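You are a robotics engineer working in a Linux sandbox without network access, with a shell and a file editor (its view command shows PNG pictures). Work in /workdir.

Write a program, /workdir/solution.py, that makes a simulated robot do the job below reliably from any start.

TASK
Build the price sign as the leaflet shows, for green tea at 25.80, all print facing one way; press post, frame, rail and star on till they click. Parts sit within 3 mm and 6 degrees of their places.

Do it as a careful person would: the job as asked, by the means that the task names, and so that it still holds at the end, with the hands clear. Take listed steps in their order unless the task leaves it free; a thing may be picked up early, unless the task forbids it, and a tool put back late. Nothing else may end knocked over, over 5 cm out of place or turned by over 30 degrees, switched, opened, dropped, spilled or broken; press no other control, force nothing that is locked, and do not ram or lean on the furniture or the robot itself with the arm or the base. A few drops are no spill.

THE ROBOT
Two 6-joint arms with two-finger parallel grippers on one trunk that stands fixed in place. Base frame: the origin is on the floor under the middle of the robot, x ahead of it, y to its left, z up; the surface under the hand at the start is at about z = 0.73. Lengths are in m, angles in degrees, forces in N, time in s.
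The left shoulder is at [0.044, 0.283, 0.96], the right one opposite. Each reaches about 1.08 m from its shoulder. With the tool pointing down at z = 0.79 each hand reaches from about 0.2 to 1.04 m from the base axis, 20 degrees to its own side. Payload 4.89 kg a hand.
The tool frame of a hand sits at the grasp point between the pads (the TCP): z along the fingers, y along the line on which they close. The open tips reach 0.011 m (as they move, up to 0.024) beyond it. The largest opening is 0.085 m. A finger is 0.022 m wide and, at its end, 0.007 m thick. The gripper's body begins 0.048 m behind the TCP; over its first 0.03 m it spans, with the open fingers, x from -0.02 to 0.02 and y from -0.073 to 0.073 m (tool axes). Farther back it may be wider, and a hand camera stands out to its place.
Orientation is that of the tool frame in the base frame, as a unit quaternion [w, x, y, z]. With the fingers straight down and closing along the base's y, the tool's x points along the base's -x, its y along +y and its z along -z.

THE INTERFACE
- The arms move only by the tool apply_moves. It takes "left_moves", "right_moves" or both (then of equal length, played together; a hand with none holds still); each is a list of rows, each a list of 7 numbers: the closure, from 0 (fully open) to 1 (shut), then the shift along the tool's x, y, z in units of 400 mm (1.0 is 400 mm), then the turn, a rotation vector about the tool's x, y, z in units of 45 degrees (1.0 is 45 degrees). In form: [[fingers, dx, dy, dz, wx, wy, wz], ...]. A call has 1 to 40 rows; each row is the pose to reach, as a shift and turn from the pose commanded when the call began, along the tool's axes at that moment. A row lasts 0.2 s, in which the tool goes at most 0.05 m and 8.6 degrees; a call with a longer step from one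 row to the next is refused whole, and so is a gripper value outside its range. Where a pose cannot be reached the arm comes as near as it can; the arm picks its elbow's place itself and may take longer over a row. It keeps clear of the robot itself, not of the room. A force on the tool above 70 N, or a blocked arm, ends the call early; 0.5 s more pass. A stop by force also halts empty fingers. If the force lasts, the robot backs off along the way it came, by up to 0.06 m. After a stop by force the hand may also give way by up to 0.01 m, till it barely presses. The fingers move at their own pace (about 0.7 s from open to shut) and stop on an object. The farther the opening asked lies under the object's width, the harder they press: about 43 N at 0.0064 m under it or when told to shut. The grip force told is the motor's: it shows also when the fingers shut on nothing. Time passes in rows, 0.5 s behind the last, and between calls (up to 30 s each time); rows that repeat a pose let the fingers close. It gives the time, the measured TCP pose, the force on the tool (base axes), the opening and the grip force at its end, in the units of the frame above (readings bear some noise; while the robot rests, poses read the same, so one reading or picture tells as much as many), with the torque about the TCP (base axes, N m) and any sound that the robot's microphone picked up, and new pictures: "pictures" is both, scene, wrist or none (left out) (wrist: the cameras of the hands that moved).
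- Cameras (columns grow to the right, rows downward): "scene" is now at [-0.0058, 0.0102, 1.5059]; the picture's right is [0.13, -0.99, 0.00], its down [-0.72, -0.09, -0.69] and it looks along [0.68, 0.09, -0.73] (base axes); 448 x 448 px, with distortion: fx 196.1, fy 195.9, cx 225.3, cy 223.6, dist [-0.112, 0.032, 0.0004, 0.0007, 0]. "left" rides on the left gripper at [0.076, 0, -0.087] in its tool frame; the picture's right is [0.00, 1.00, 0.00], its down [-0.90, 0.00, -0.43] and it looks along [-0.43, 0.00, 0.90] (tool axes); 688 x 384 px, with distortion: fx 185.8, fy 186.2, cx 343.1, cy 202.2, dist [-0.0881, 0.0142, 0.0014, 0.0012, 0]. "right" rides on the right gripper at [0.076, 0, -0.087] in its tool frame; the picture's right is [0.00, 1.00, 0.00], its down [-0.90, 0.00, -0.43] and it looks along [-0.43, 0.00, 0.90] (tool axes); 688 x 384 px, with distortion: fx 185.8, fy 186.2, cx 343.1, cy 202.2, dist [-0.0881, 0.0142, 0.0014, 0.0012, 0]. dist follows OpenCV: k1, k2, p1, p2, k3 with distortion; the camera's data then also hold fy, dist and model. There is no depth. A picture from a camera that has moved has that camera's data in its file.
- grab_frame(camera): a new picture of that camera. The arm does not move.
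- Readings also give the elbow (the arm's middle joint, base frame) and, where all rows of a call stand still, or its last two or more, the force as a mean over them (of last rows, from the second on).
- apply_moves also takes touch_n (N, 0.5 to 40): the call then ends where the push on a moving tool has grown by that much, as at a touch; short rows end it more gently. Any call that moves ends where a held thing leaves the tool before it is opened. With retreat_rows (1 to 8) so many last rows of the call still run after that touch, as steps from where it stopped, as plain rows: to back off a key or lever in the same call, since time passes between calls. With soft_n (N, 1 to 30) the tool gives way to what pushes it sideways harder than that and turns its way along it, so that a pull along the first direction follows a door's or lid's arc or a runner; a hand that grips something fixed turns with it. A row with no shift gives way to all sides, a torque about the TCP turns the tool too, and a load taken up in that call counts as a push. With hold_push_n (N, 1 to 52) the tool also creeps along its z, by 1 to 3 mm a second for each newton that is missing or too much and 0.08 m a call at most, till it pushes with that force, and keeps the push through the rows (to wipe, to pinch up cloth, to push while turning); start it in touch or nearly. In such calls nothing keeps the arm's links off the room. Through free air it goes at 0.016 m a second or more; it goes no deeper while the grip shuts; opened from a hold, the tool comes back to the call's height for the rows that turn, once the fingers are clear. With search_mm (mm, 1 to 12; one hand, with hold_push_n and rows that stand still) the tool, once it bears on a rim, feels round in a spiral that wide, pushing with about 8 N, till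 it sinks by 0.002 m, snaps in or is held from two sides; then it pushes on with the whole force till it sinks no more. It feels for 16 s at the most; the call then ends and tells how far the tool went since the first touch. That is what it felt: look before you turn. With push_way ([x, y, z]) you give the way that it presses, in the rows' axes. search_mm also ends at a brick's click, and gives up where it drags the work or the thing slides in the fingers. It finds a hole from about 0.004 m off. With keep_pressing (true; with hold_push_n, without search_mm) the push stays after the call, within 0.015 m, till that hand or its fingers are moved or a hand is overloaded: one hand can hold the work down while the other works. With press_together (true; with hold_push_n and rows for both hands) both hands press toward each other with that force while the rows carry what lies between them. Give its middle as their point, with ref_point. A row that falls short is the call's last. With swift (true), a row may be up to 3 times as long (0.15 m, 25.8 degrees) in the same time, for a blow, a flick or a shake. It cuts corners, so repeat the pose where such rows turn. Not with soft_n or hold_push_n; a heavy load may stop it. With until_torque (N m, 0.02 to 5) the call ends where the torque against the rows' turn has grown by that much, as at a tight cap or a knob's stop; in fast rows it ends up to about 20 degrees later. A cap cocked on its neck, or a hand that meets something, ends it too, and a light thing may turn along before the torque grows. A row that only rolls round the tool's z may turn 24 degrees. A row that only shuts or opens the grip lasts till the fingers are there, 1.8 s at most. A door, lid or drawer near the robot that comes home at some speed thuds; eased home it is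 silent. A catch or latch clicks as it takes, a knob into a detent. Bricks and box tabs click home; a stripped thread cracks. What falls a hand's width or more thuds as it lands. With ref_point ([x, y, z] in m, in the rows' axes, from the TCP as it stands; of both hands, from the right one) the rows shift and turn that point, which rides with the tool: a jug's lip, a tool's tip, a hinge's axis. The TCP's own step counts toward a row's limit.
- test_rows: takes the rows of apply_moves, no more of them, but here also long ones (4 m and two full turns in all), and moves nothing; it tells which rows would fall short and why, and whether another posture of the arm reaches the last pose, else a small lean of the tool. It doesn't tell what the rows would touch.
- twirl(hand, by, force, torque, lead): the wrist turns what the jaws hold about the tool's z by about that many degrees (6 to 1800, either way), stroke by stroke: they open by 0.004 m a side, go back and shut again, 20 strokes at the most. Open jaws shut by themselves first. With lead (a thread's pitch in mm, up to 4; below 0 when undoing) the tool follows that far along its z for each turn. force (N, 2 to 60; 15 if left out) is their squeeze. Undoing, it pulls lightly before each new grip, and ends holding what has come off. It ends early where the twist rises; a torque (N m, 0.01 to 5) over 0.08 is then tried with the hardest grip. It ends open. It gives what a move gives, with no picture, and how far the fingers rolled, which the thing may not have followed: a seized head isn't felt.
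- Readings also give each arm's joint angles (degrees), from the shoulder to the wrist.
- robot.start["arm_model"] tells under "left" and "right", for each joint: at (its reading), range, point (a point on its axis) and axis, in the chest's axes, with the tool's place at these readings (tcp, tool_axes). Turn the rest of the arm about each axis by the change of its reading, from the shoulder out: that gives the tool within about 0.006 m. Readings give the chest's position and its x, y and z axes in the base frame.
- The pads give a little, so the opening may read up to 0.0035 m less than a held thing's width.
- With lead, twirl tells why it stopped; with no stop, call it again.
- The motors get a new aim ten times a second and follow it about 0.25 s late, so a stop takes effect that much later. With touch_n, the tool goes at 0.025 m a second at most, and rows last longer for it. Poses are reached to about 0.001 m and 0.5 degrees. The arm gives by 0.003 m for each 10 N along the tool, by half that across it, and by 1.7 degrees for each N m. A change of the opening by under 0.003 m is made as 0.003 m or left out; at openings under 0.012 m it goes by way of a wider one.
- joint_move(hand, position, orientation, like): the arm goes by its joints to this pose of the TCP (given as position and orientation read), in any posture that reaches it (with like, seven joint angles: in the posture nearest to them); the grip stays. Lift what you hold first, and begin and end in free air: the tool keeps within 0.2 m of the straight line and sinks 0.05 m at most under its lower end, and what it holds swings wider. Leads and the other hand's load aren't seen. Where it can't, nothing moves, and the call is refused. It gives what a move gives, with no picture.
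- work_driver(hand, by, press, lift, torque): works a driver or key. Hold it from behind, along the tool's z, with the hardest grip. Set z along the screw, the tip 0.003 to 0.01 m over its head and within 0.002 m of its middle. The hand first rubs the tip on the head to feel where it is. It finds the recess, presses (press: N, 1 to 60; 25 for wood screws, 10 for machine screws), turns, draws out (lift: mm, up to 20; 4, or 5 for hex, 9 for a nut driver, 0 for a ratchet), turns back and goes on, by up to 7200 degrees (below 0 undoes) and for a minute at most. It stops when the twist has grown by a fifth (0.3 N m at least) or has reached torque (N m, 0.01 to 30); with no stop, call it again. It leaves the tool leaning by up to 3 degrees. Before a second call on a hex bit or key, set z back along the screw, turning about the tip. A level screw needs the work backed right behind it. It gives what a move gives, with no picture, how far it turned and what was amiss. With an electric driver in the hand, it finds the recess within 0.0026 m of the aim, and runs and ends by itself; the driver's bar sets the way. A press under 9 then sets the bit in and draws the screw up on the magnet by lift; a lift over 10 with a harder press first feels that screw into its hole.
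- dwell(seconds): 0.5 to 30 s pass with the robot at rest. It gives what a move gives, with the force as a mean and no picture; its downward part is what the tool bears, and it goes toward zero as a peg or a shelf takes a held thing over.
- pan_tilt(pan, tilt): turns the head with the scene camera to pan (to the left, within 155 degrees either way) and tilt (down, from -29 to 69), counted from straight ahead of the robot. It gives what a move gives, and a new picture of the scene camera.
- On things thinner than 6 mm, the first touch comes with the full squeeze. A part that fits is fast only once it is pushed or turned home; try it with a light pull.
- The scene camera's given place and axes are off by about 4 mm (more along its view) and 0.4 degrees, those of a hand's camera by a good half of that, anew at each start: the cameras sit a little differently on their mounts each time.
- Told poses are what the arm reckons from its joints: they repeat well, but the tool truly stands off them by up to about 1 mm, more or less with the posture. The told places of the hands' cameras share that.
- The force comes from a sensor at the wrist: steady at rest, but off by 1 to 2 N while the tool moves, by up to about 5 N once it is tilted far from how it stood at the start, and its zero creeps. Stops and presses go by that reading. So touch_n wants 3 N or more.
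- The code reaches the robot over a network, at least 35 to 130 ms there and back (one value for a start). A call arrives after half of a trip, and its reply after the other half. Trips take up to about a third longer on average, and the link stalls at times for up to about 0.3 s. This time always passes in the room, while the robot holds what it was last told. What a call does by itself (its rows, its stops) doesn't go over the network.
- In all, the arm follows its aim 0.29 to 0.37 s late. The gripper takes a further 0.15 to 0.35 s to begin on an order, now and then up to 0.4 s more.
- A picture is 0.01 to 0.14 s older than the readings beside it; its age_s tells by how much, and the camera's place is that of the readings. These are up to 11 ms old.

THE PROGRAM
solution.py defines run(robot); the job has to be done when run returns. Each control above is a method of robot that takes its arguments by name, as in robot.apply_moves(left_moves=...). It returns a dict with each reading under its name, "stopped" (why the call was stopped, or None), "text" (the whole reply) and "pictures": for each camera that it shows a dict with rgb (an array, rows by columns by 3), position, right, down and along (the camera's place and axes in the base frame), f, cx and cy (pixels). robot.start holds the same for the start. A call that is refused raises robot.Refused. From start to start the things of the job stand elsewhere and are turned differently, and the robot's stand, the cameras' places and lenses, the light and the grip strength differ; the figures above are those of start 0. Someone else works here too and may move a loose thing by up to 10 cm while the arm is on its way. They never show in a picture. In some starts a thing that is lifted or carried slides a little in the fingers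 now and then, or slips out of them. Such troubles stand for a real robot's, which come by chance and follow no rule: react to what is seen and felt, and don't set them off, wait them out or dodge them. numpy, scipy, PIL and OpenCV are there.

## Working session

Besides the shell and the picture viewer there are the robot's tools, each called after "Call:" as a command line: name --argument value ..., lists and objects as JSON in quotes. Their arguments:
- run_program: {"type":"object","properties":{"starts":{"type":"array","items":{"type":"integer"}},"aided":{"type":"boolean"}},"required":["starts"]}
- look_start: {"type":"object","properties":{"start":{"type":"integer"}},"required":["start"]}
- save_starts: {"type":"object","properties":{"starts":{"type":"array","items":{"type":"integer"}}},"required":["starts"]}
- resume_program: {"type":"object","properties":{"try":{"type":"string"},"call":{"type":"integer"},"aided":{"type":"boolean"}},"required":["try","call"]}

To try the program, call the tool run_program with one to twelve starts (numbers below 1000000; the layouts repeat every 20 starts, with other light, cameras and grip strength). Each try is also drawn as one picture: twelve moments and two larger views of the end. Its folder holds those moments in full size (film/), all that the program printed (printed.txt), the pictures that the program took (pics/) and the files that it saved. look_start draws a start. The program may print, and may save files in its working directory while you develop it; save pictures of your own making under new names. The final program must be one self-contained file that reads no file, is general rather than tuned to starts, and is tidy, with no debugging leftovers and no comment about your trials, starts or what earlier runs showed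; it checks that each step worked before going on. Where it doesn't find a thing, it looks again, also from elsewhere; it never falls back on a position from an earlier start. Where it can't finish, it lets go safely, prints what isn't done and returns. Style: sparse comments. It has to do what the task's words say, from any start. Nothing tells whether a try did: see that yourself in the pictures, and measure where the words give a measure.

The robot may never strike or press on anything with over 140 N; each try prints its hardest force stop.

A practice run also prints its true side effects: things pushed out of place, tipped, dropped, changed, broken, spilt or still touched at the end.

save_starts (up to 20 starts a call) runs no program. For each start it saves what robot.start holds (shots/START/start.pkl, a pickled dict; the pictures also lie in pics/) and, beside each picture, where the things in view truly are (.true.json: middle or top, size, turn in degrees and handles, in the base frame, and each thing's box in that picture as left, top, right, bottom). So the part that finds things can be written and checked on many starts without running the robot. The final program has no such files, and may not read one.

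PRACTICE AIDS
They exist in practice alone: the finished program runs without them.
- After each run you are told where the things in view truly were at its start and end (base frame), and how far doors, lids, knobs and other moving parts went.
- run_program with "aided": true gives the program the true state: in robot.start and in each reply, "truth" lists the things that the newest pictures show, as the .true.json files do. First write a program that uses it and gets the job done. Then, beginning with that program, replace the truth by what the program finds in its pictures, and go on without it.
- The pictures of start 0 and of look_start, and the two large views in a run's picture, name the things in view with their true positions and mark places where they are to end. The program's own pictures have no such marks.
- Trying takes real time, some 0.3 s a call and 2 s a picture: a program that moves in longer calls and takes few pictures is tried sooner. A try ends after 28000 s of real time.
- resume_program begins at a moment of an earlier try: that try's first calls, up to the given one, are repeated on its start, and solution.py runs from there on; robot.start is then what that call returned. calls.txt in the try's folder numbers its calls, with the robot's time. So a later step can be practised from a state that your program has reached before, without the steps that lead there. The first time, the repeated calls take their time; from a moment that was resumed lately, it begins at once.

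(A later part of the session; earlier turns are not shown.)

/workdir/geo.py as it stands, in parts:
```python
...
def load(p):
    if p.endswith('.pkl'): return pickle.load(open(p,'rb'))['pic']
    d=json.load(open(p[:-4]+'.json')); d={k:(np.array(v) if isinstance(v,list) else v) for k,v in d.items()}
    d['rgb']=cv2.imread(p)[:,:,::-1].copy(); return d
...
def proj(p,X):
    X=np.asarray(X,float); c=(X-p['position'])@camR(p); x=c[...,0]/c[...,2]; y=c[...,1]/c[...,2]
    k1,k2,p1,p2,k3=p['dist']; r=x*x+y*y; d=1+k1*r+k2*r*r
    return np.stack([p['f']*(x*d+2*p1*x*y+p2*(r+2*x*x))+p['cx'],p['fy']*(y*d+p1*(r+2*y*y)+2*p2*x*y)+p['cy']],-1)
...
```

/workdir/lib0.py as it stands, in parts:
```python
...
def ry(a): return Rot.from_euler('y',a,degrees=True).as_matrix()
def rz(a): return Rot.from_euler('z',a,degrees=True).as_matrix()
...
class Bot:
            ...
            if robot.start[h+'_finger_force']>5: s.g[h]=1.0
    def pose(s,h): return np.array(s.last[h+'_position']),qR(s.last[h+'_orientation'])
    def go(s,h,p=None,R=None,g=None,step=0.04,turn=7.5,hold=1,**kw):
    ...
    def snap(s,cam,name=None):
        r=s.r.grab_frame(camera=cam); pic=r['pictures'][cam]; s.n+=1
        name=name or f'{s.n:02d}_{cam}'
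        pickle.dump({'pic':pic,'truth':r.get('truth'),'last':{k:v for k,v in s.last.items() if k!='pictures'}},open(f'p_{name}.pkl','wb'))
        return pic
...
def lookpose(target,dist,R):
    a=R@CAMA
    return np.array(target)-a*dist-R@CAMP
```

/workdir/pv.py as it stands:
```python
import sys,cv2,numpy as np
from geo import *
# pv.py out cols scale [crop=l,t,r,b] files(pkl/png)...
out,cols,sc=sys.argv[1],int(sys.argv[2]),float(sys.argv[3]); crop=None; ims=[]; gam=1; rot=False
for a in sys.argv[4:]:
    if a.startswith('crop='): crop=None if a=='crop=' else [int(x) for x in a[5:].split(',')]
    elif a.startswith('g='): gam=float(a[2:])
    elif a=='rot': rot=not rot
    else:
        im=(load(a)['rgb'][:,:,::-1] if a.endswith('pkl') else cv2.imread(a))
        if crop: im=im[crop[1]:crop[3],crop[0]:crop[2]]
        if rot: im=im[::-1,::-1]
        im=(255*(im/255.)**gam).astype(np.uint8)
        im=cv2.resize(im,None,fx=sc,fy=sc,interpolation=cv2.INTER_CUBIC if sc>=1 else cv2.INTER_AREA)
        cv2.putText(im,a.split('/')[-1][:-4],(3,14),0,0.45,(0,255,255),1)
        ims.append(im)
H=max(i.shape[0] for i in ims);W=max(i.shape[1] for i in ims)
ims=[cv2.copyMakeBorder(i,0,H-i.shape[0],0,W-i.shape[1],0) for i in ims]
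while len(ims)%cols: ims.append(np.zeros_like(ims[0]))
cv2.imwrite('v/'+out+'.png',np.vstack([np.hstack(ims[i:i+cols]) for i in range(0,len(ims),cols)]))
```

View /workdir/v/a.png

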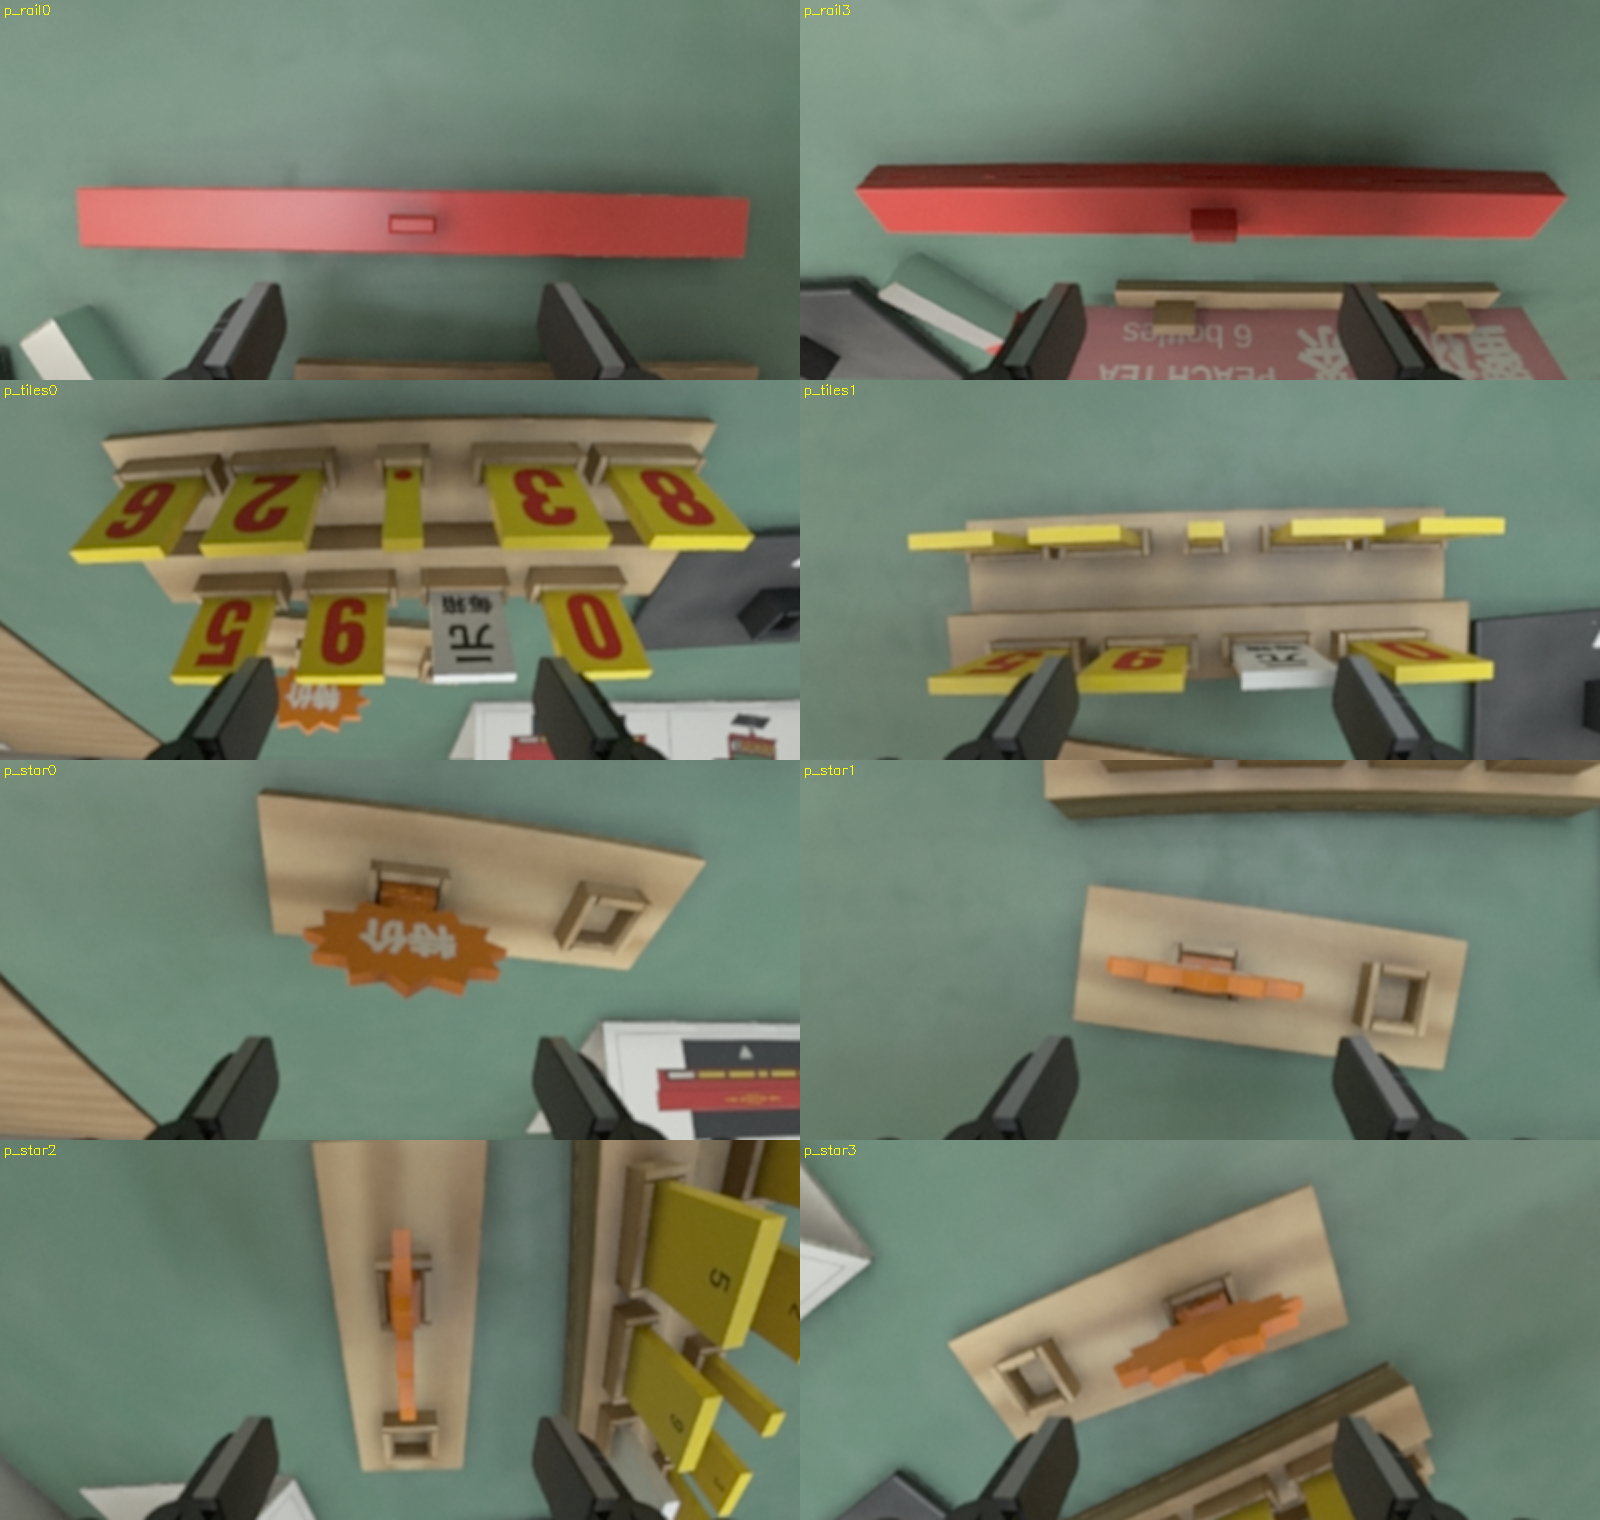

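```bash
cd /workdir; mkdir -p src; cat > src/a_geom.py <<'E'
"""Builds the price sign: post, frame, six tiles, green tea card, rail and star on the foot."""
import cv2
import numpy as np
from scipy.spatial.transform import Rotation

MM = 0.001
HANDS = ("left", "right")
OTHER = {"left": "right", "right": "left"}
SIDE = {"left": 1.0, "right": -1.0}
TABLE = 0.73


# ---------------------------------------------------------------- poses

def pose(p=(0, 0, 0), R=None):
    T = np.eye(4)
    T[:3, 3] = p
    if R is not None:
        T[:3, :3] = R
    return T


def shift(x=0.0, y=0.0, z=0.0):
    return pose((x, y, z))


def turn(axis, degrees):
    return pose(R=Rotation.from_euler(axis, degrees, degrees=True).as_matrix())


def twist(v):
    return pose(v[:3], cv2.Rodrigues(np.array(v[3:6], float))[0])


def untwist(T):
    return np.r_[T[:3, 3], Rotation.from_matrix(T[:3, :3]).as_rotvec()]


def inv(T):
    return pose(-T[:3, :3].T @ T[:3, 3], T[:3, :3].T)


def apply(T, points):
    return np.asarray(points) @ T[:3, :3].T + T[:3, 3]


def heading(T):
    return np.degrees(np.arctan2(T[1, 0], T[0, 0]))


def lean(T):
    return np.degrees(np.arccos(np.clip(T[2, 2], -1, 1)))


def apart(A, B):
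    v = untwist(inv(A) @ B)
    return np.linalg.norm(v[:3]), np.degrees(np.linalg.norm(v[3:]))


def unit(v):
    return v / (np.linalg.norm(v, axis=-1, keepdims=True) + 1e-12)


def wrap(degrees):
    return (degrees + 180) % 360 - 180


DOWN = turn("y", 180)


# ---------------------------------------------------------------- shapes

class Boxes:
    """A set of oriented boxes."""

    def __init__(self, centres=(), halves=(), axes=None):
        self.c = np.array(centres, float).reshape(-1, 3)
        self.h = np.array(halves, float).reshape(-1, 3)
        self.R = np.tile(np.eye(3), (len(self.c), 1, 1)) if axes is None else np.array(axes).reshape(-1, 3, 3)

    @staticmethod
    def spans(rows):
        a = np.sort(np.array([r[:6] for r in rows], float).reshape(-1, 3, 2), axis=2) * MM
        return Boxes(a.mean(2), (a[:, :, 1] - a[:, :, 0]) / 2)

    @staticmethod
    def join(sets):
        sets = [Boxes()] + list(sets)
        return Boxes(*(np.concatenate([getattr(s, k) for s in sets]) for k in "chR"))

    def at(self, T):
        return Boxes(apply(T, self.c), self.h, T[:3, :3] @ self.R)

    def pick(self, keep):
        return Boxes(self.c[keep], self.h[keep], self.R[keep])

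    def grown(self, by):
        return Boxes(self.c, self.h + by, self.R)

    def distance(self, points):
        """Signed distance of each point to the nearest box."""
        if not len(self.c):
            return np.full(len(points), 9.0)
        q = np.abs((points[None] - self.c[:, None]) @ self.R) - self.h[:, None]
        return (np.linalg.norm(np.maximum(q, 0), axis=2) + np.minimum(q.max(2), 0)).min(0)

    def hits(self, eye, points):
        """Where each ray from the eye first meets a box, as a share of the way to its point."""
        if not len(self.c):
            return np.full(len(points), np.inf)
        o = (eye - self.c)[:, None] @ self.R
        d = (points - eye)[None] @ self.R
        d = 1 / np.where(np.abs(d) < 1e-12, 1e-12, d)
        a, b = (-self.h[:, None] - o) * d, (self.h[:, None] - o) * d
        near, far = np.minimum(a, b).max(2), np.maximum(a, b).min(2)
        return np.where((near <= far) & (near > 0), near, np.inf).min(0)

    def skin(self, step):
        """Points on the boxes' faces, about a step apart."""
        out = []
        for c, h, R in zip(self.c, self.h, self.R):
            g = np.stack(np.meshgrid(*(np.linspace(-1, 1, int(np.ceil(2 * k / step)) + 1) for k in h)), -1)
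            g = g.reshape(-1, 3)
            out.append(c + (g[np.abs(g).max(1) > 0.999] * h) @ R.T)
        return np.concatenate(out)


class Shape:
    """A part as coloured boxes (mm), with points along the edges that a camera can see."""

    def __init__(self, rows, outlines=(), step=4.0):
        self.boxes = Boxes.spans(rows)
        self.colours = np.array([r[6] for r in rows])
        found = []
        for c, h, colour in zip(self.boxes.c, self.boxes.h, self.colours):
            if not colour:
                continue
            same = self.boxes.pick(self.colours == colour)
            for k in range(3):
                t, u, v = np.roll(np.eye(3), -k, axis=0)
                for n1, n2 in ((u, v), (u, -v), (-u, v), (-u, -v)):
                    p = self._along(c + h * (n1 + n2 - t), c + h * (n1 + n2 + t), step)
                    free = np.all([same.distance(p + 1e-4 * n) > 0 for n in (n1 - n2, n2 - n1, n1 + n2)], axis=0)
                    found += [(q, t, n1, n2, colour) for q in p[free]]
        for corners, normal, colour in outlines:
            corners, normal = np.array(corners) * MM, np.array(normal, float)
            following = np.roll(corners, -1, axis=0)
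            sense = np.sign(np.cross(corners, following).sum(0) @ normal)
            for a, b in zip(corners, following):
                t = unit(b - a)
                found += [(q, t, normal, sense * np.cross(t, normal), colour) for q in self._along(a, b, step / 2)]
        self.p, self.t, self.n1, self.n2, self.tint = (np.array(x) for x in zip(*found))

    @staticmethod
    def _along(a, b, step):
        length = np.linalg.norm(b - a) / MM
        n = int(np.clip(round(length / step), 2, 32)) if length > 3.5 else 0
        return a + (b - a) * ((np.arange(n) + 0.5) / max(n, 1))[:, None]


def mirrored(rows):
    return rows + [(-r[0], -r[1], *r[2:]) for r in rows]
E
cat > src/c_vision.py <<'E'


# ---------------------------------------------------------------- pictures

def ramp(x, low, high):
    return np.clip((x - low) / (high - low), 0, 1)


def likeness(rgb, colour):
    """How much each pixel looks like the named colour, from 0 to 1."""
    r, g, b = (rgb[..., k] + 4.0 for k in range(3))
    top, low = np.maximum(np.maximum(r, g), b), np.minimum(np.minimum(r, g), b)
    pale = low / top
    if colour == "red":
        return ramp(1 - g / r, 0.3, 0.5) * ramp((g - b) / r, 0.26, 0.16)
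    if colour == "black":
        return ramp(pale, 0.62, 0.76) * ramp(g / np.maximum(r, b), 1.16, 1.08)
    if colour == "white":
        return ramp(pale, 0.62, 0.76) * ramp(top, 70, 110)
    return np.ones_like(r)


class View:
    """A picture with its camera's pose, and the boxes of the hands that hide parts of it."""

    def __init__(self, picture, T, hand=None, tool=None, hidden=None):
        self.rgb = cv2.GaussianBlur(picture["rgb"].astype(np.float32), (0, 0), 0.6)
        self.f = np.array([picture["f"], picture["fy"]])
        self.centre = np.array([picture["cx"], picture["cy"]])
        self.dist = np.array(picture["dist"], float)
        self.T, self.hand, self.tool, self.hidden = T, hand, tool, hidden or Boxes()
        self.size = np.array(self.rgb.shape[1::-1])
        self.maps = {}

    def pixels(self, points):
        """Pixels of points given in the camera's frame."""
        z = np.maximum(points[..., 2], 0.005)
        x, y = points[..., 0] / z, points[..., 1] / z
        k1, k2, p1, p2, k3 = self.dist
        rr = x * x + y * y
        d = 1 + rr * (k1 + rr * (k2 + rr * k3))
        return np.stack([x * d + 2 * p1 * x * y + p2 * (rr + 2 * x * x),
                         y * d + p1 * (rr + 2 * y * y) + 2 * p2 * x * y], -1) * self.f + self.centre

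    def project(self, points):
        return self.pixels(apply(inv(self.T), points))

    def within(self, uv, margin=2):
        return np.all((uv > margin) & (uv < self.size - 1 - margin), axis=-1)

    def map(self, colour):
        if colour not in self.maps:
            self.maps[colour] = likeness(self.rgb, colour).astype(np.float32)
        return self.maps[colour]


def sample(image, uv):
    flat = np.clip(uv.reshape(-1, 2), -10, 5000).astype(np.float32)
    n = len(flat)
    flat = np.concatenate([flat, np.zeros((-n % 256 or 256, 2), np.float32)]).reshape(-1, 256, 2)
    out = cv2.remap(image, flat, None, cv2.INTER_LINEAR, borderMode=cv2.BORDER_REPLICATE)
    return out.reshape(-1, *image.shape[2:])[:n].reshape(*uv.shape[:-1], *image.shape[2:])


class Edges:
    """A shape's edge points that one view shows, each with the picture's edges found across it."""

    def __init__(self, view, shape, C, others, reach):
        eye = inv(C)[:3, 3]
        towards = unit(eye - shape.p)
        f1, f2 = (shape.n1 * towards).sum(1), (shape.n2 * towards).sum(1)
        uv = view.pixels(apply(C, shape.p))
        i = np.flatnonzero((np.maximum(f1, f2) > 0.02) & view.within(uv, 4))
        proud = shape.p[i] + 0.0003 * (shape.n1[i] + shape.n2[i])
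        blockers = Boxes.join([shape.boxes, Boxes.join([others, view.hidden]).at(inv(C) @ inv(view.T))])
        seen = blockers.hits(eye, proud) > 1
        i, proud = i[seen], proud[seen]
        along = view.pixels(apply(C, shape.p[i] + 0.001 * shape.t[i])) - uv[i]
        scale = np.linalg.norm(along, axis=1)
        along = unit(along)
        n = along[:, ::-1] * [1, -1]
        n *= np.where(((view.pixels(apply(C, proud)) - uv[i]) * n).sum(1) < 0, -1, 1)[:, None]
        self.index, self.p, self.uv, self.n, self.view = i, shape.p[i], uv[i], n, view
        depth = np.linalg.norm(eye - self.p, axis=1)
        beyond = self.p + unit(np.cross(shape.t[i], towards[i])) * (depth * 2 / view.f[0])[:, None] * np.sign(
            (np.cross(shape.t[i], towards[i]) * (shape.n1[i] + shape.n2[i])).sum(1))[:, None]
        self.outline = (np.minimum(f1, f2)[i] < 0.02) & np.isinf(shape.boxes.hits(eye, beyond))
        self.weight = np.where(self.outline, 1.0, 0.5) * np.clip(scale / 0.35, 0.1, 1)
        self._search(shape.tint[i], along, reach)

    def _search(self, tint, along, reach):
        steps = np.arange(-reach - 2.5, reach + 2.6, 0.5)
        line = self.uv[:, None] + steps[None, :, None] * self.n[:, None]
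        rgb = sum(sample(self.view.rgb, line + k * along[:, None]) for k in (-1, 0, 1)) / 3
        like = np.zeros(line.shape[:2])
        for colour in set(tint):
            like[tint == colour] = likeness(rgb[tint == colour], colour)
        slope = np.linalg.norm(rgb[:, 5:-3] - rgb[:, 3:-5], axis=2)
        inner, outer = like[:, 1:-9], like[:, 9:-1]
        a, b, c = slope[:, :-2], slope[:, 1:-1], slope[:, 2:]
        self.offset = steps[5:-5] + 0.25 * np.clip((a - c) / np.minimum(a - 2 * b + c, -1e-6), -1, 1)
        fits = np.where(self.outline[:, None], inner * (1 - 0.7 * outer), 0.5 * (inner + outer))
        self.strength = ((b >= a) & (b > c)) * ramp(b, 3, 16) * fits

    def residuals(self, C):
        return ((self.view.pixels(apply(C, self.p)) - self.uv) * self.n).sum(1)

    def match(self, now, sigma):
        """For each point the likeliest edge's offset and its weight."""
        w = self.strength * np.exp(-0.5 * ((self.offset - now[:, None]) / sigma) ** 2)
        k = w.argmax(1)
        rows = np.arange(len(k))
        return self.offset[rows, k], w[rows, k]


def adjust(items, spread, others=None, reach=8.0):
    """Fits parameters with this prior spread. Items: (view, shape, parameters -> shape's pose in the camera)."""
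    spread = np.array(spread, float)
    x = np.zeros(len(spread))
    others = others or Boxes()
    for sigmas in (np.geomspace(reach / 1.5, 1.5, 6), (1.5, 1.2, 1.0, 0.8, 0.7, 0.7)):
        sets = [(Edges(v, s, f(x), others, np.ceil(2 * sigmas[0])), f) for v, s, f in items]
        sets = [(e, f) for e, f in sets if len(e.p)]
        if not sets:
            return x, 0.0, np.diag(spread ** 2), []
        J = np.concatenate([np.stack([(e.residuals(f(x + d)) - e.residuals(f(x))) / 1e-5
                                      for d in 1e-5 * np.eye(len(x))], 1) for e, f in sets])
        base = np.concatenate([e.weight for e, _ in sets])
        for sigma in sigmas:
            now = [e.residuals(f(x)) for e, f in sets]
            goal, w = (np.concatenate(a) for a in zip(*(e.match(r, sigma) for (e, _), r in zip(sets, now))))
            W = base * w / (1.5 * sigma) ** 2
            H = J.T @ (J * W[:, None]) + np.diag(spread ** -2.0)
            x = x + np.linalg.solve(H, J.T @ (W * (goal - np.concatenate(now))) - x / spread ** 2)
    outline = np.concatenate([e.outline for e, _ in sets]) * base
    return x, (outline * w).sum() / (outline.sum() + 3), np.linalg.inv(H), sets
E
cat > dev.py <<'E'
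import glob,pickle,json,time,sys
src=''.join(open(f).read() for f in sorted(glob.glob('/workdir/src/[a-y]_*.py')))
exec(compile(src,'src','exec'),globals())
np.set_printoptions(precision=4,suppress=True,linewidth=170)
def q2T(p,q): return pose(p,Rotation.from_quat([q[1],q[2],q[3],q[0]]).as_matrix())
def picT(p):
    u,_,vt=np.linalg.svd(np.array([p['right'],p['down'],p['along']]).T); return pose(p['position'],u@vt)
def ldv(f,hand='left',corr=np.eye(4)):
    d=pickle.load(open(f,'rb')); p=d['pic']; l=d['last']
    tool=q2T(l[hand+'_position'],l[hand+'_orientation'])
    hid=hand_boxes(l[hand+'_width'],False).at(tool) if 'hand_boxes' in globals() else None
    v=View(p,picT(p)@corr,hand,tool,hid); v.raw=p['rgb']; v.truth=d['truth']; return v
def draw(v,things,sc=3,crop=None,gam=0.7,boxes=None,pad=15,sets=None):
    im=cv2.resize((255*(getattr(v,'raw',v.rgb)/255.)**gam).astype(np.uint8),None,fx=sc,fy=sc,interpolation=cv2.INTER_CUBIC)
    al=[]
    for s,T in things:
        e=Edges(v,s,inv(v.T)@T,Boxes(),2); al.append(e.uv)
        _,w=e.match(np.zeros(len(e.p)),0.7) if len(e.p) else (0,[])
        for uv,o,ww in zip(e.uv,e.outline,w):
            cv2.circle(im,tuple(np.round(((uv+.5)*sc-.5)*8).astype(int)),8,((0,255,255) if o else (255,255,0)) if ww>0.25 else (0,0,255),-1,cv2.LINE_AA,3)
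    if boxes is not None:
        for c,h,R in zip(boxes.c,boxes.h,boxes.R):
            for k in range(3):
                t,a,b=np.roll(np.eye(3),-k,axis=0)
                for n in (a+b,a-b,b-a,-a-b):
                    P=c+(h*(n+np.linspace(-1,1,12)[:,None]*t))@R.T
                    P=P[apply(inv(v.T),P)[:,2]>0.01]
                    if len(P)>1: cv2.polylines(im,[np.clip((v.project(P)+.5)*sc-.5,-9000,9000).astype(np.int32)],False,(255,0,255),1)
    if crop=='auto':
        a=np.concatenate(al)
        crop=[*np.maximum(a.min(0)-pad,0),*(a.max(0)+pad)] if len(a) else None
    if crop is not None: im=im[int(crop[1]*sc):int(crop[3]*sc),int(crop[0]*sc):int(crop[2]*sc)]
    return im
def sheet(ims,name='a',W=1600):
    rows=[[]]
    for i in ims:
        i=i[:,:W]
        if sum(j.shape[1]+4 for j in rows[-1])+i.shape[1]>W and rows[-1]: rows.append([])
        rows[-1].append(i)
    out=[]
    for r in rows:
        H=max(i.shape[0] for i in r)+4; a=np.hstack([cv2.copyMakeBorder(i,0,H-i.shape[0],0,4,0) for i in r]); out.append(a)
    W=max(a.shape[1] for a in out)
    cv2.imwrite(f'/workdir/v/{name}.png',np.vstack([cv2.copyMakeBorder(a,0,0,0,W-a.shape[1],0) for a in out])[:,:,::-1])
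def edge_report(shape,items,minn=6):
    # per straight edge: best shift along its two normals, in mm
    keys={}
    for v,C in items:
        e=Edges(v,shape,C,Boxes(),3)
        if not len(e.p): continue
        g,w=e.match(np.zeros(len(e.p)),1.2)
        for j,i in enumerate(e.index):
            p=shape.p[i]; t=shape.t[i]; k=(tuple(np.round((p-t*(p@t))*1000,1)+0.),tuple(np.round(t,2)+0.))
            J=[((v.pixels(apply(C,p+1e-3*n))-e.uv[j])@e.n[j]) for n in (shape.n1[i],shape.n2[i])]
            keys.setdefault(k,[shape.n1[i],shape.n2[i],[]])[2].append((*J,g[j],w[j]))
    for k,(n1,n2,r) in sorted(keys.items(),key=lambda a:(a[0][1],a[0][0])):
        r=np.array(r); w=r[:,3]
        if w.sum()<minn: continue
        H=r[:,:2].T@(r[:,:2]*w[:,None])+np.eye(2)*0.3; d=np.linalg.solve(H,r[:,:2].T@(w*r[:,2])); sd=np.sqrt(np.diag(np.linalg.inv(H)))*0.6
        print('xyz'[int(np.argmax(np.abs(k[1])))],np.array(k[0]),'->',np.round(np.array(k[0])+d[0]*n1+d[1]*n2,1),'sd',np.round(np.abs(sd[0]*n1+sd[1]*n2),1),'n',int(w.sum()),'/',len(w))
E
cat > t1.py <<'E'
from dev import *
R='runs/005_start9/'
foot=Shape([(-90,90,-60,60,0,8,'black'),(-14,14,-14,14,8,33,'black')],[([(-10,-36,8.2),(10,-36,8.2),(0,-53,8.2)],(0,0,1),'white')])
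post=Shape([(-10,10,-10,10,0,61,'any'),(-10,10,-10,10,61,75,'red')])
rail=Shape([(-131.5,131.5,-11.5,11.5,0,16,'red'),(-8,8,-3,3,16,27,'red')])
Tf=shift(0.588,0.004,0.73)@turn('z',-85); Tr=shift(0.464,0.278,0.73)@turn('z',89)
vs=[ldv(R+f'p_foot{i}.pkl') for i in range(5)]; vr=[ldv(R+f'p_rail{i}.pkl') for i in range(4)]
items=[(v,foot,(lambda x,v=v: inv(v.T@twist(x[:6]))@Tf@twist(x[6:12]))) for v in vs]+[(v,rail,(lambda x,v=v: inv(v.T@twist(x[:6]))@Tr@twist(x[12:18]))) for v in vr]
t=time.time();x,q,C,_=adjust(items,[.003]*3+[.005]*3+[.003,.003,.001,.002,.002,.02]*2);print(time.time()-t,q)
print(x.reshape(-1,6)*[1e3,1e3,1e3,57.3,57.3,57.3]); print(np.sqrt(np.diag(C)).reshape(-1,6)*[1e3,1e3,1e3,57.3,57.3,57.3])
for v in vs+vr: print(untwist(inv(v.tool)@v.T)); v.T=v.T@twist(x[:6])
Tf=Tf@twist(x[6:12]); Tr=Tr@twist(x[12:])
edge_report(foot,[(v,inv(v.T)@Tf) for v in vs],3);edge_report(rail,[(v,inv(v.T)@Tr) for v in vr],3)
sheet([draw(v,[(foot,Tf)],7,[305,150,385,235],0.5) for v in vs[1:]]+[draw(vr[3],[(rail,Tr)],4,'auto')],W=1750)
E
python3 t1.py
```

```text
0.07015585899353027 0.7245930415919899
[[-0.9098 -0.424  -1.5078 -0.187  -0.1529 -0.2081]
 [ 0.0813 -0.5891  0.3078 -0.0958 -0.0546 -0.2151]
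 [ 1.0503  1.1418 -1.8188 -0.007   0.0068  0.0316]]
[[0.1987 0.3038 0.1494 0.0877 0.0518 0.0372]
 [0.1056 0.1055 0.1687 0.0902 0.0765 0.0719]
 [0.1824 0.1427 0.1568 0.1125 0.0741 0.0584]]
[ 0.0767  0.0008 -0.0858 -0.3481 -0.3498  1.5428]
[ 0.0759  0.0007 -0.0855 -0.3491 -0.3495  1.5448]
[ 0.0767  0.0007 -0.0863 -0.3477 -0.3501  1.5432]
[ 0.077  -0.0004 -0.0861 -0.3483 -0.3513  1.5431]
[ 0.0765 -0.0004 -0.0853 -0.3489 -0.351   1.5439]
[ 0.076   0.0007 -0.0857 -0.3495 -0.3479  1.5429]
[ 0.0762  0.0006 -0.0855 -0.3495 -0.349   1.5421]
[ 0.0759  0.0006 -0.0857 -0.3488 -0.3476  1.5457]
[ 0.0769  0.0007 -0.0861 -0.3481 -0.35    1.5429]
y [ 23.2 -13.6   8.2] -> [ 23.3 -13.7   9.1] sd [0.1 0.1 0.4] n 28 / 50
y [-23.2 -13.6   8.2] -> [-23.4 -13.7   9.8] sd [0.1 0.  0.4] n 28 / 50
z [-14. -14.   0.] -> [-14.  -15.2   0. ] sd [0.3 0.4 0. ] n 4 / 18
z [ 14. -14.   0.] -> [ 14.7 -13.7   0. ] sd [0.3 0.2 0. ] n 7 / 18
y [-90.   0.   8.] -> [-90.    0.    8.1] sd [0.1 0.  0.2] n 111 / 150
y [-14.   0.  33.] -> [-13.5   0.   32.4] sd [0.1 0.  0.3] n 27 / 35
y [14.  0. 33.] -> [13.2  0.  32.1] sd [0.2 0.  0.5] n 15 / 35
y [90.  0.  8.] -> [89.8  0.   8.4] sd [0.2 0.  0.3] n 121 / 150
x [  0. -60.   0.] -> [  0.  -59.8   1.4] sd [0.  0.2 1. ] n 31 / 64
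x [  0. -60.   8.] -> [  0.  -60.5   6.1] sd [0.  0.1 0.2] n 81 / 160
x [  0.  -36.    8.2] -> [  0.  -35.9   9.7] sd [0.  0.1 0.4] n 28 / 50
x [  0. -14.  33.] -> [  0.  -13.5  32.5] sd [0.  0.1 0.3] n 19 / 35
x [ 0. 14. 33.] -> [ 0.  13.8 31.8] sd [0.  0.2 0.4] n 18 / 35
x [ 0. 60.  8.] -> [ 0.  59.7  8.3] sd [0.  0.2 0.2] n 132 / 160
z [-131.5   11.5    0. ] -> [-131.6   11.7    0. ] sd [0.9 0.6 0. ] n 3 / 4
z [-8.  3.  0.] -> [-8.   2.8  0. ] sd [0.2 0.2 0. ] n 9 / 12
z [8. 3. 0.] -> [7.9 3.1 0. ] sd [0.2 0.2 0. ] n 7 / 12
z [131.5  11.5   0. ] -> [131.5  11.5   0. ] sd [0.9 0.6 0. ] n 3 / 4
y [-131.5    0.    16. ] -> [-131.1    0.    16.4] sd [0.2 0.  0.2] n 21 / 24
y [-8.  0. 27.] -> [-7.9  0.  26.8] sd [0.2 0.  0.3] n 6 / 8
y [ 8.  0. 27.] -> [ 7.6  0.  26.5] sd [0.2 0.  0.4] n 4 / 8
y [131.5   0.   16. ] -> [131.3   0.   16.2] sd [0.2 0.  0.2] n 23 / 24
x [  0.  -11.5  16. ] -> [  0.  -11.5  15.4] sd [0.  0.1 0.2] n 115 / 126
x [ 0. -3. 27.] -> [ 0.  -3.1 26.6] sd [0.  0.2 0.3] n 12 / 16
x [ 0.  3. 27.] -> [ 0.   3.5 27. ] sd [0.  0.2 0.4] n 9 / 16
x [ 0.  11.5  0. ] -> [ 0.  11.   0.3] sd [0.  0.6 0.9] n 20 / 32
x [ 0.  11.5 16. ] -> [ 0.  11.4 15.3] sd [0.  0.  0.1] n 113 / 128
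```

View /workdir/v/a.png

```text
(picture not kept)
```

```bash
cd /workdir; python3 - <<'E'
s=open('lib0.py').read()
s=s.replace("pickle.dump({'pic':pic,'truth':r.get('truth'),'last':{k:v for k,v in s.last.items() if k!='pictures'}}","pickle.dump({'pic':pic,'truth':r.get('truth'),'last':{k:v for k,v in {**s.last,**r}.items() if k!='pictures'},'keys':list(r)}")
open('lib0.py','w').write(s)
E
cat lib0.py > solution.py; cat >> solution.py <<'E'
def run(robot):
    b=Bot(robot)
    b.go('right',[0.5,-0.5,1.1],DOWN)
    def tour(h,c,views,name):
        for i,(yaw,pitch,dist,off) in enumerate(views):
            R=rz(yaw)@ry(pitch)@DOWN
            p=lookpose(np.array(c)+off,dist,R)
            b.go(h,p,R,hold=3); b.snap(h,f'{name}{i}')
    o=np.zeros(3)
    b.go('left',[0.6,0.0,1.05],DOWN)
    tour('left',[0.646,-0.043,0.74],[(0,20,0.17,o),(0,-10,0.17,o),(-80,10,0.17,o),(80,10,0.17,o)],'foot')
    b.go('left',[0.6,0.0,1.0],DOWN)
    tour('left',[0.828,-0.003,0.80],[(0,-50,0.22,o),(0,-55,0.16,[0,0,-0.01]),(0,-25,0.2,o),(0,15,0.2,o),(0,15,0.19,[0,0.115,0]),(0,15,0.19,[0,-0.115,0]),(-80,0,0.2,[0,0.1,0]),(-80,-30,0.22,[0,0.1,0])],'frame')
    b.go('left',[0.8,0.02,1.0],rz(-80)@DOWN,g=0.5)
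    R=rz(-80)@DOWN
    b.snap('left','f8')
    print(b.last['text'])
    b.go('left',[0.6,0.3,1.05],DOWN,g=0)
    tour('left',[0.729,0.26,0.77],[(0,-30,0.2,o),(0,20,0.18,o),(-70,0,0.2,o)],'cards')
    b.go('left',[0.6,0.3,1.05],DOWN,g=0)
    for g in (0,0.3,0.5,0.7,0.9,1):
        b.go('left',g=g,hold=5); b.snap('left',f'g{int(g*10)}'); print(g,b.last['left_width'])
    b.go('right',[0.6,-0.05,1.1],rz(90)@ry(-60)@DOWN)
    for g in (0,0.6,0.92):
        b.go('left',[0.6,0.17,1.05],rz(90)@DOWN,g=g,hold=5); b.snap('right',f'h{int(g*10)}')
    b.go('left',[0.6,0.17,1.05],DOWN,g=0.6,hold=5); b.snap('right','hs')
E

```

```text
(no output)
```

Call:
run_program --starts '[17]' --aided true

```text
start 17: the program ran to its end; ended at 84 s after 58 calls; force stops 0; side effects: none; picture: runs/006_start17/film.png
truly, at the start (base frame, m): sign foot middle [0.646, -0.043, 0.746], turned 31.0 degrees; figure eight tile middle [0.666, -0.238, 0.768], turned -86.0 degrees; point tile middle [0.673, -0.346, 0.768], turned -86.0 degrees; figure two tile middle [0.676, -0.399, 0.768], turned -86.0 degrees; figure zero tile middle [0.723, -0.255, 0.79], turned -86.0 degrees; white currency tile middle [0.727, -0.313, 0.79], turned -86.0 degrees; figure five tile middle [0.734, -0.429, 0.79], turned -86.0 degrees; green tea card middle [0.754, 0.263, 0.766], turned -85.0 degrees; sign post middle [0.848, -0.386, 0.74], turned 141.0 degrees; sign frame middle [0.828, -0.003, 0.803], turned 100.0 degrees; top rail middle [0.628, 0.23, 0.743], turned -92.0 degrees; orange star middle [0.853, -0.287, 0.772], turned -86.0 degrees; figure six tile middle [0.68, -0.453, 0.768], turned -86.0 degrees; figure nine tile middle [0.731, -0.371, 0.79], turned -86.0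 degrees; figure three tile middle [0.67, -0.292, 0.768], turned -86.0 degrees; peach tea card middle [0.704, 0.258, 0.766], turned -85.0 degrees
truly, at the end (base frame, m): sign foot middle [0.646, -0.043, 0.746], turned 31.0 degrees; figure eight tile middle [0.666, -0.238, 0.768], turned -86.0 degrees; point tile middle [0.673, -0.346, 0.768], turned -86.0 degrees; figure two tile middle [0.676, -0.399, 0.768], turned -86.0 degrees; figure zero tile middle [0.723, -0.255, 0.79], turned -86.0 degrees; white currency tile middle [0.727, -0.313, 0.79], turned -86.0 degrees; figure five tile middle [0.734, -0.429, 0.79], turned -86.0 degrees; green tea card middle [0.754, 0.263, 0.766], turned -85.0 degrees; sign post middle [0.848, -0.386, 0.74], turned 141.0 degrees; sign frame middle [0.828, -0.003, 0.803], turned 100.0 degrees; top rail middle [0.628, 0.23, 0.743], turned -92.0 degrees; orange star middle [0.853, -0.287, 0.772], turned -86.0 degrees; peach tea card middle [0.704, 0.258, 0.766], turned -85.0 degrees; card rack middle [0.729, 0.26, 0.742], turned -85.0 degrees; frame rest middle [0.845, 0.255, 0.747], turned -90.0 degrees; figure three tile middle [0.67, -0.292, 0.768], turned -86.0 degrees
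time: 39.4
left_position: [0.8, 0.0199, 1.0002]
left_orientation: [0.0, 0.641, 0.767, 0.002]
left_contact_force: [0.0, -0.3, -0.3]
left_moment: [0.05, 0.01, 0.0]
left_width: 0.0423
left_finger_force: 0.2
left_joint angles: [19.3, 52.9, 0.0, 33.3, 86.3, 90.3, -60.5]
left_elbow: [0.3781, 0.3011, 1.2159]
right_position: [0.4998, -0.5001, 1.1003]
right_orientation: [0.0, 0.0, 1.0, 0.0]
right_contact_force: [-0.3, -0.1, -0.2]
right_moment: [0.02, -0.06, 0.0]
right_width: 0.0852
right_finger_force: 0.1
right_joint angles: [-27.7, -8.6, 0.0, 104.2, 95.6, 90.0, -27.7]
right_elbow: [0.007, -0.384, 1.3799]
left joints allow a turn about the tool's z of: [110.0, -230.0]
chest position: [-0.0001, -0.0001, 0.96]
chest axes: [[1.0, -0.0001, 0.0], [0.0001, 1.0, 0.0], [0.0, 0.0, 1.0]]
head pan, tilt: [-2.1, 49.9]
0 0.0852
0.3 0.0591
0.5 0.0423
0.7 0.0252
0.9 0.0087
1 0.0
```

```bash
cd /workdir; R=runs/006_start17; python3 -c "
import pickle;print(pickle.load(open('$R/p_foot0.pkl','rb'))['keys'])"; python3 pv.py a 2 1.15 g=0.7 rot $R/p_frame{0,1,7}.pkl $R/p_h{0,9,s}.pkl
```

```text
['stopped', 'text', 'taken', 'truth', 'pictures']
```

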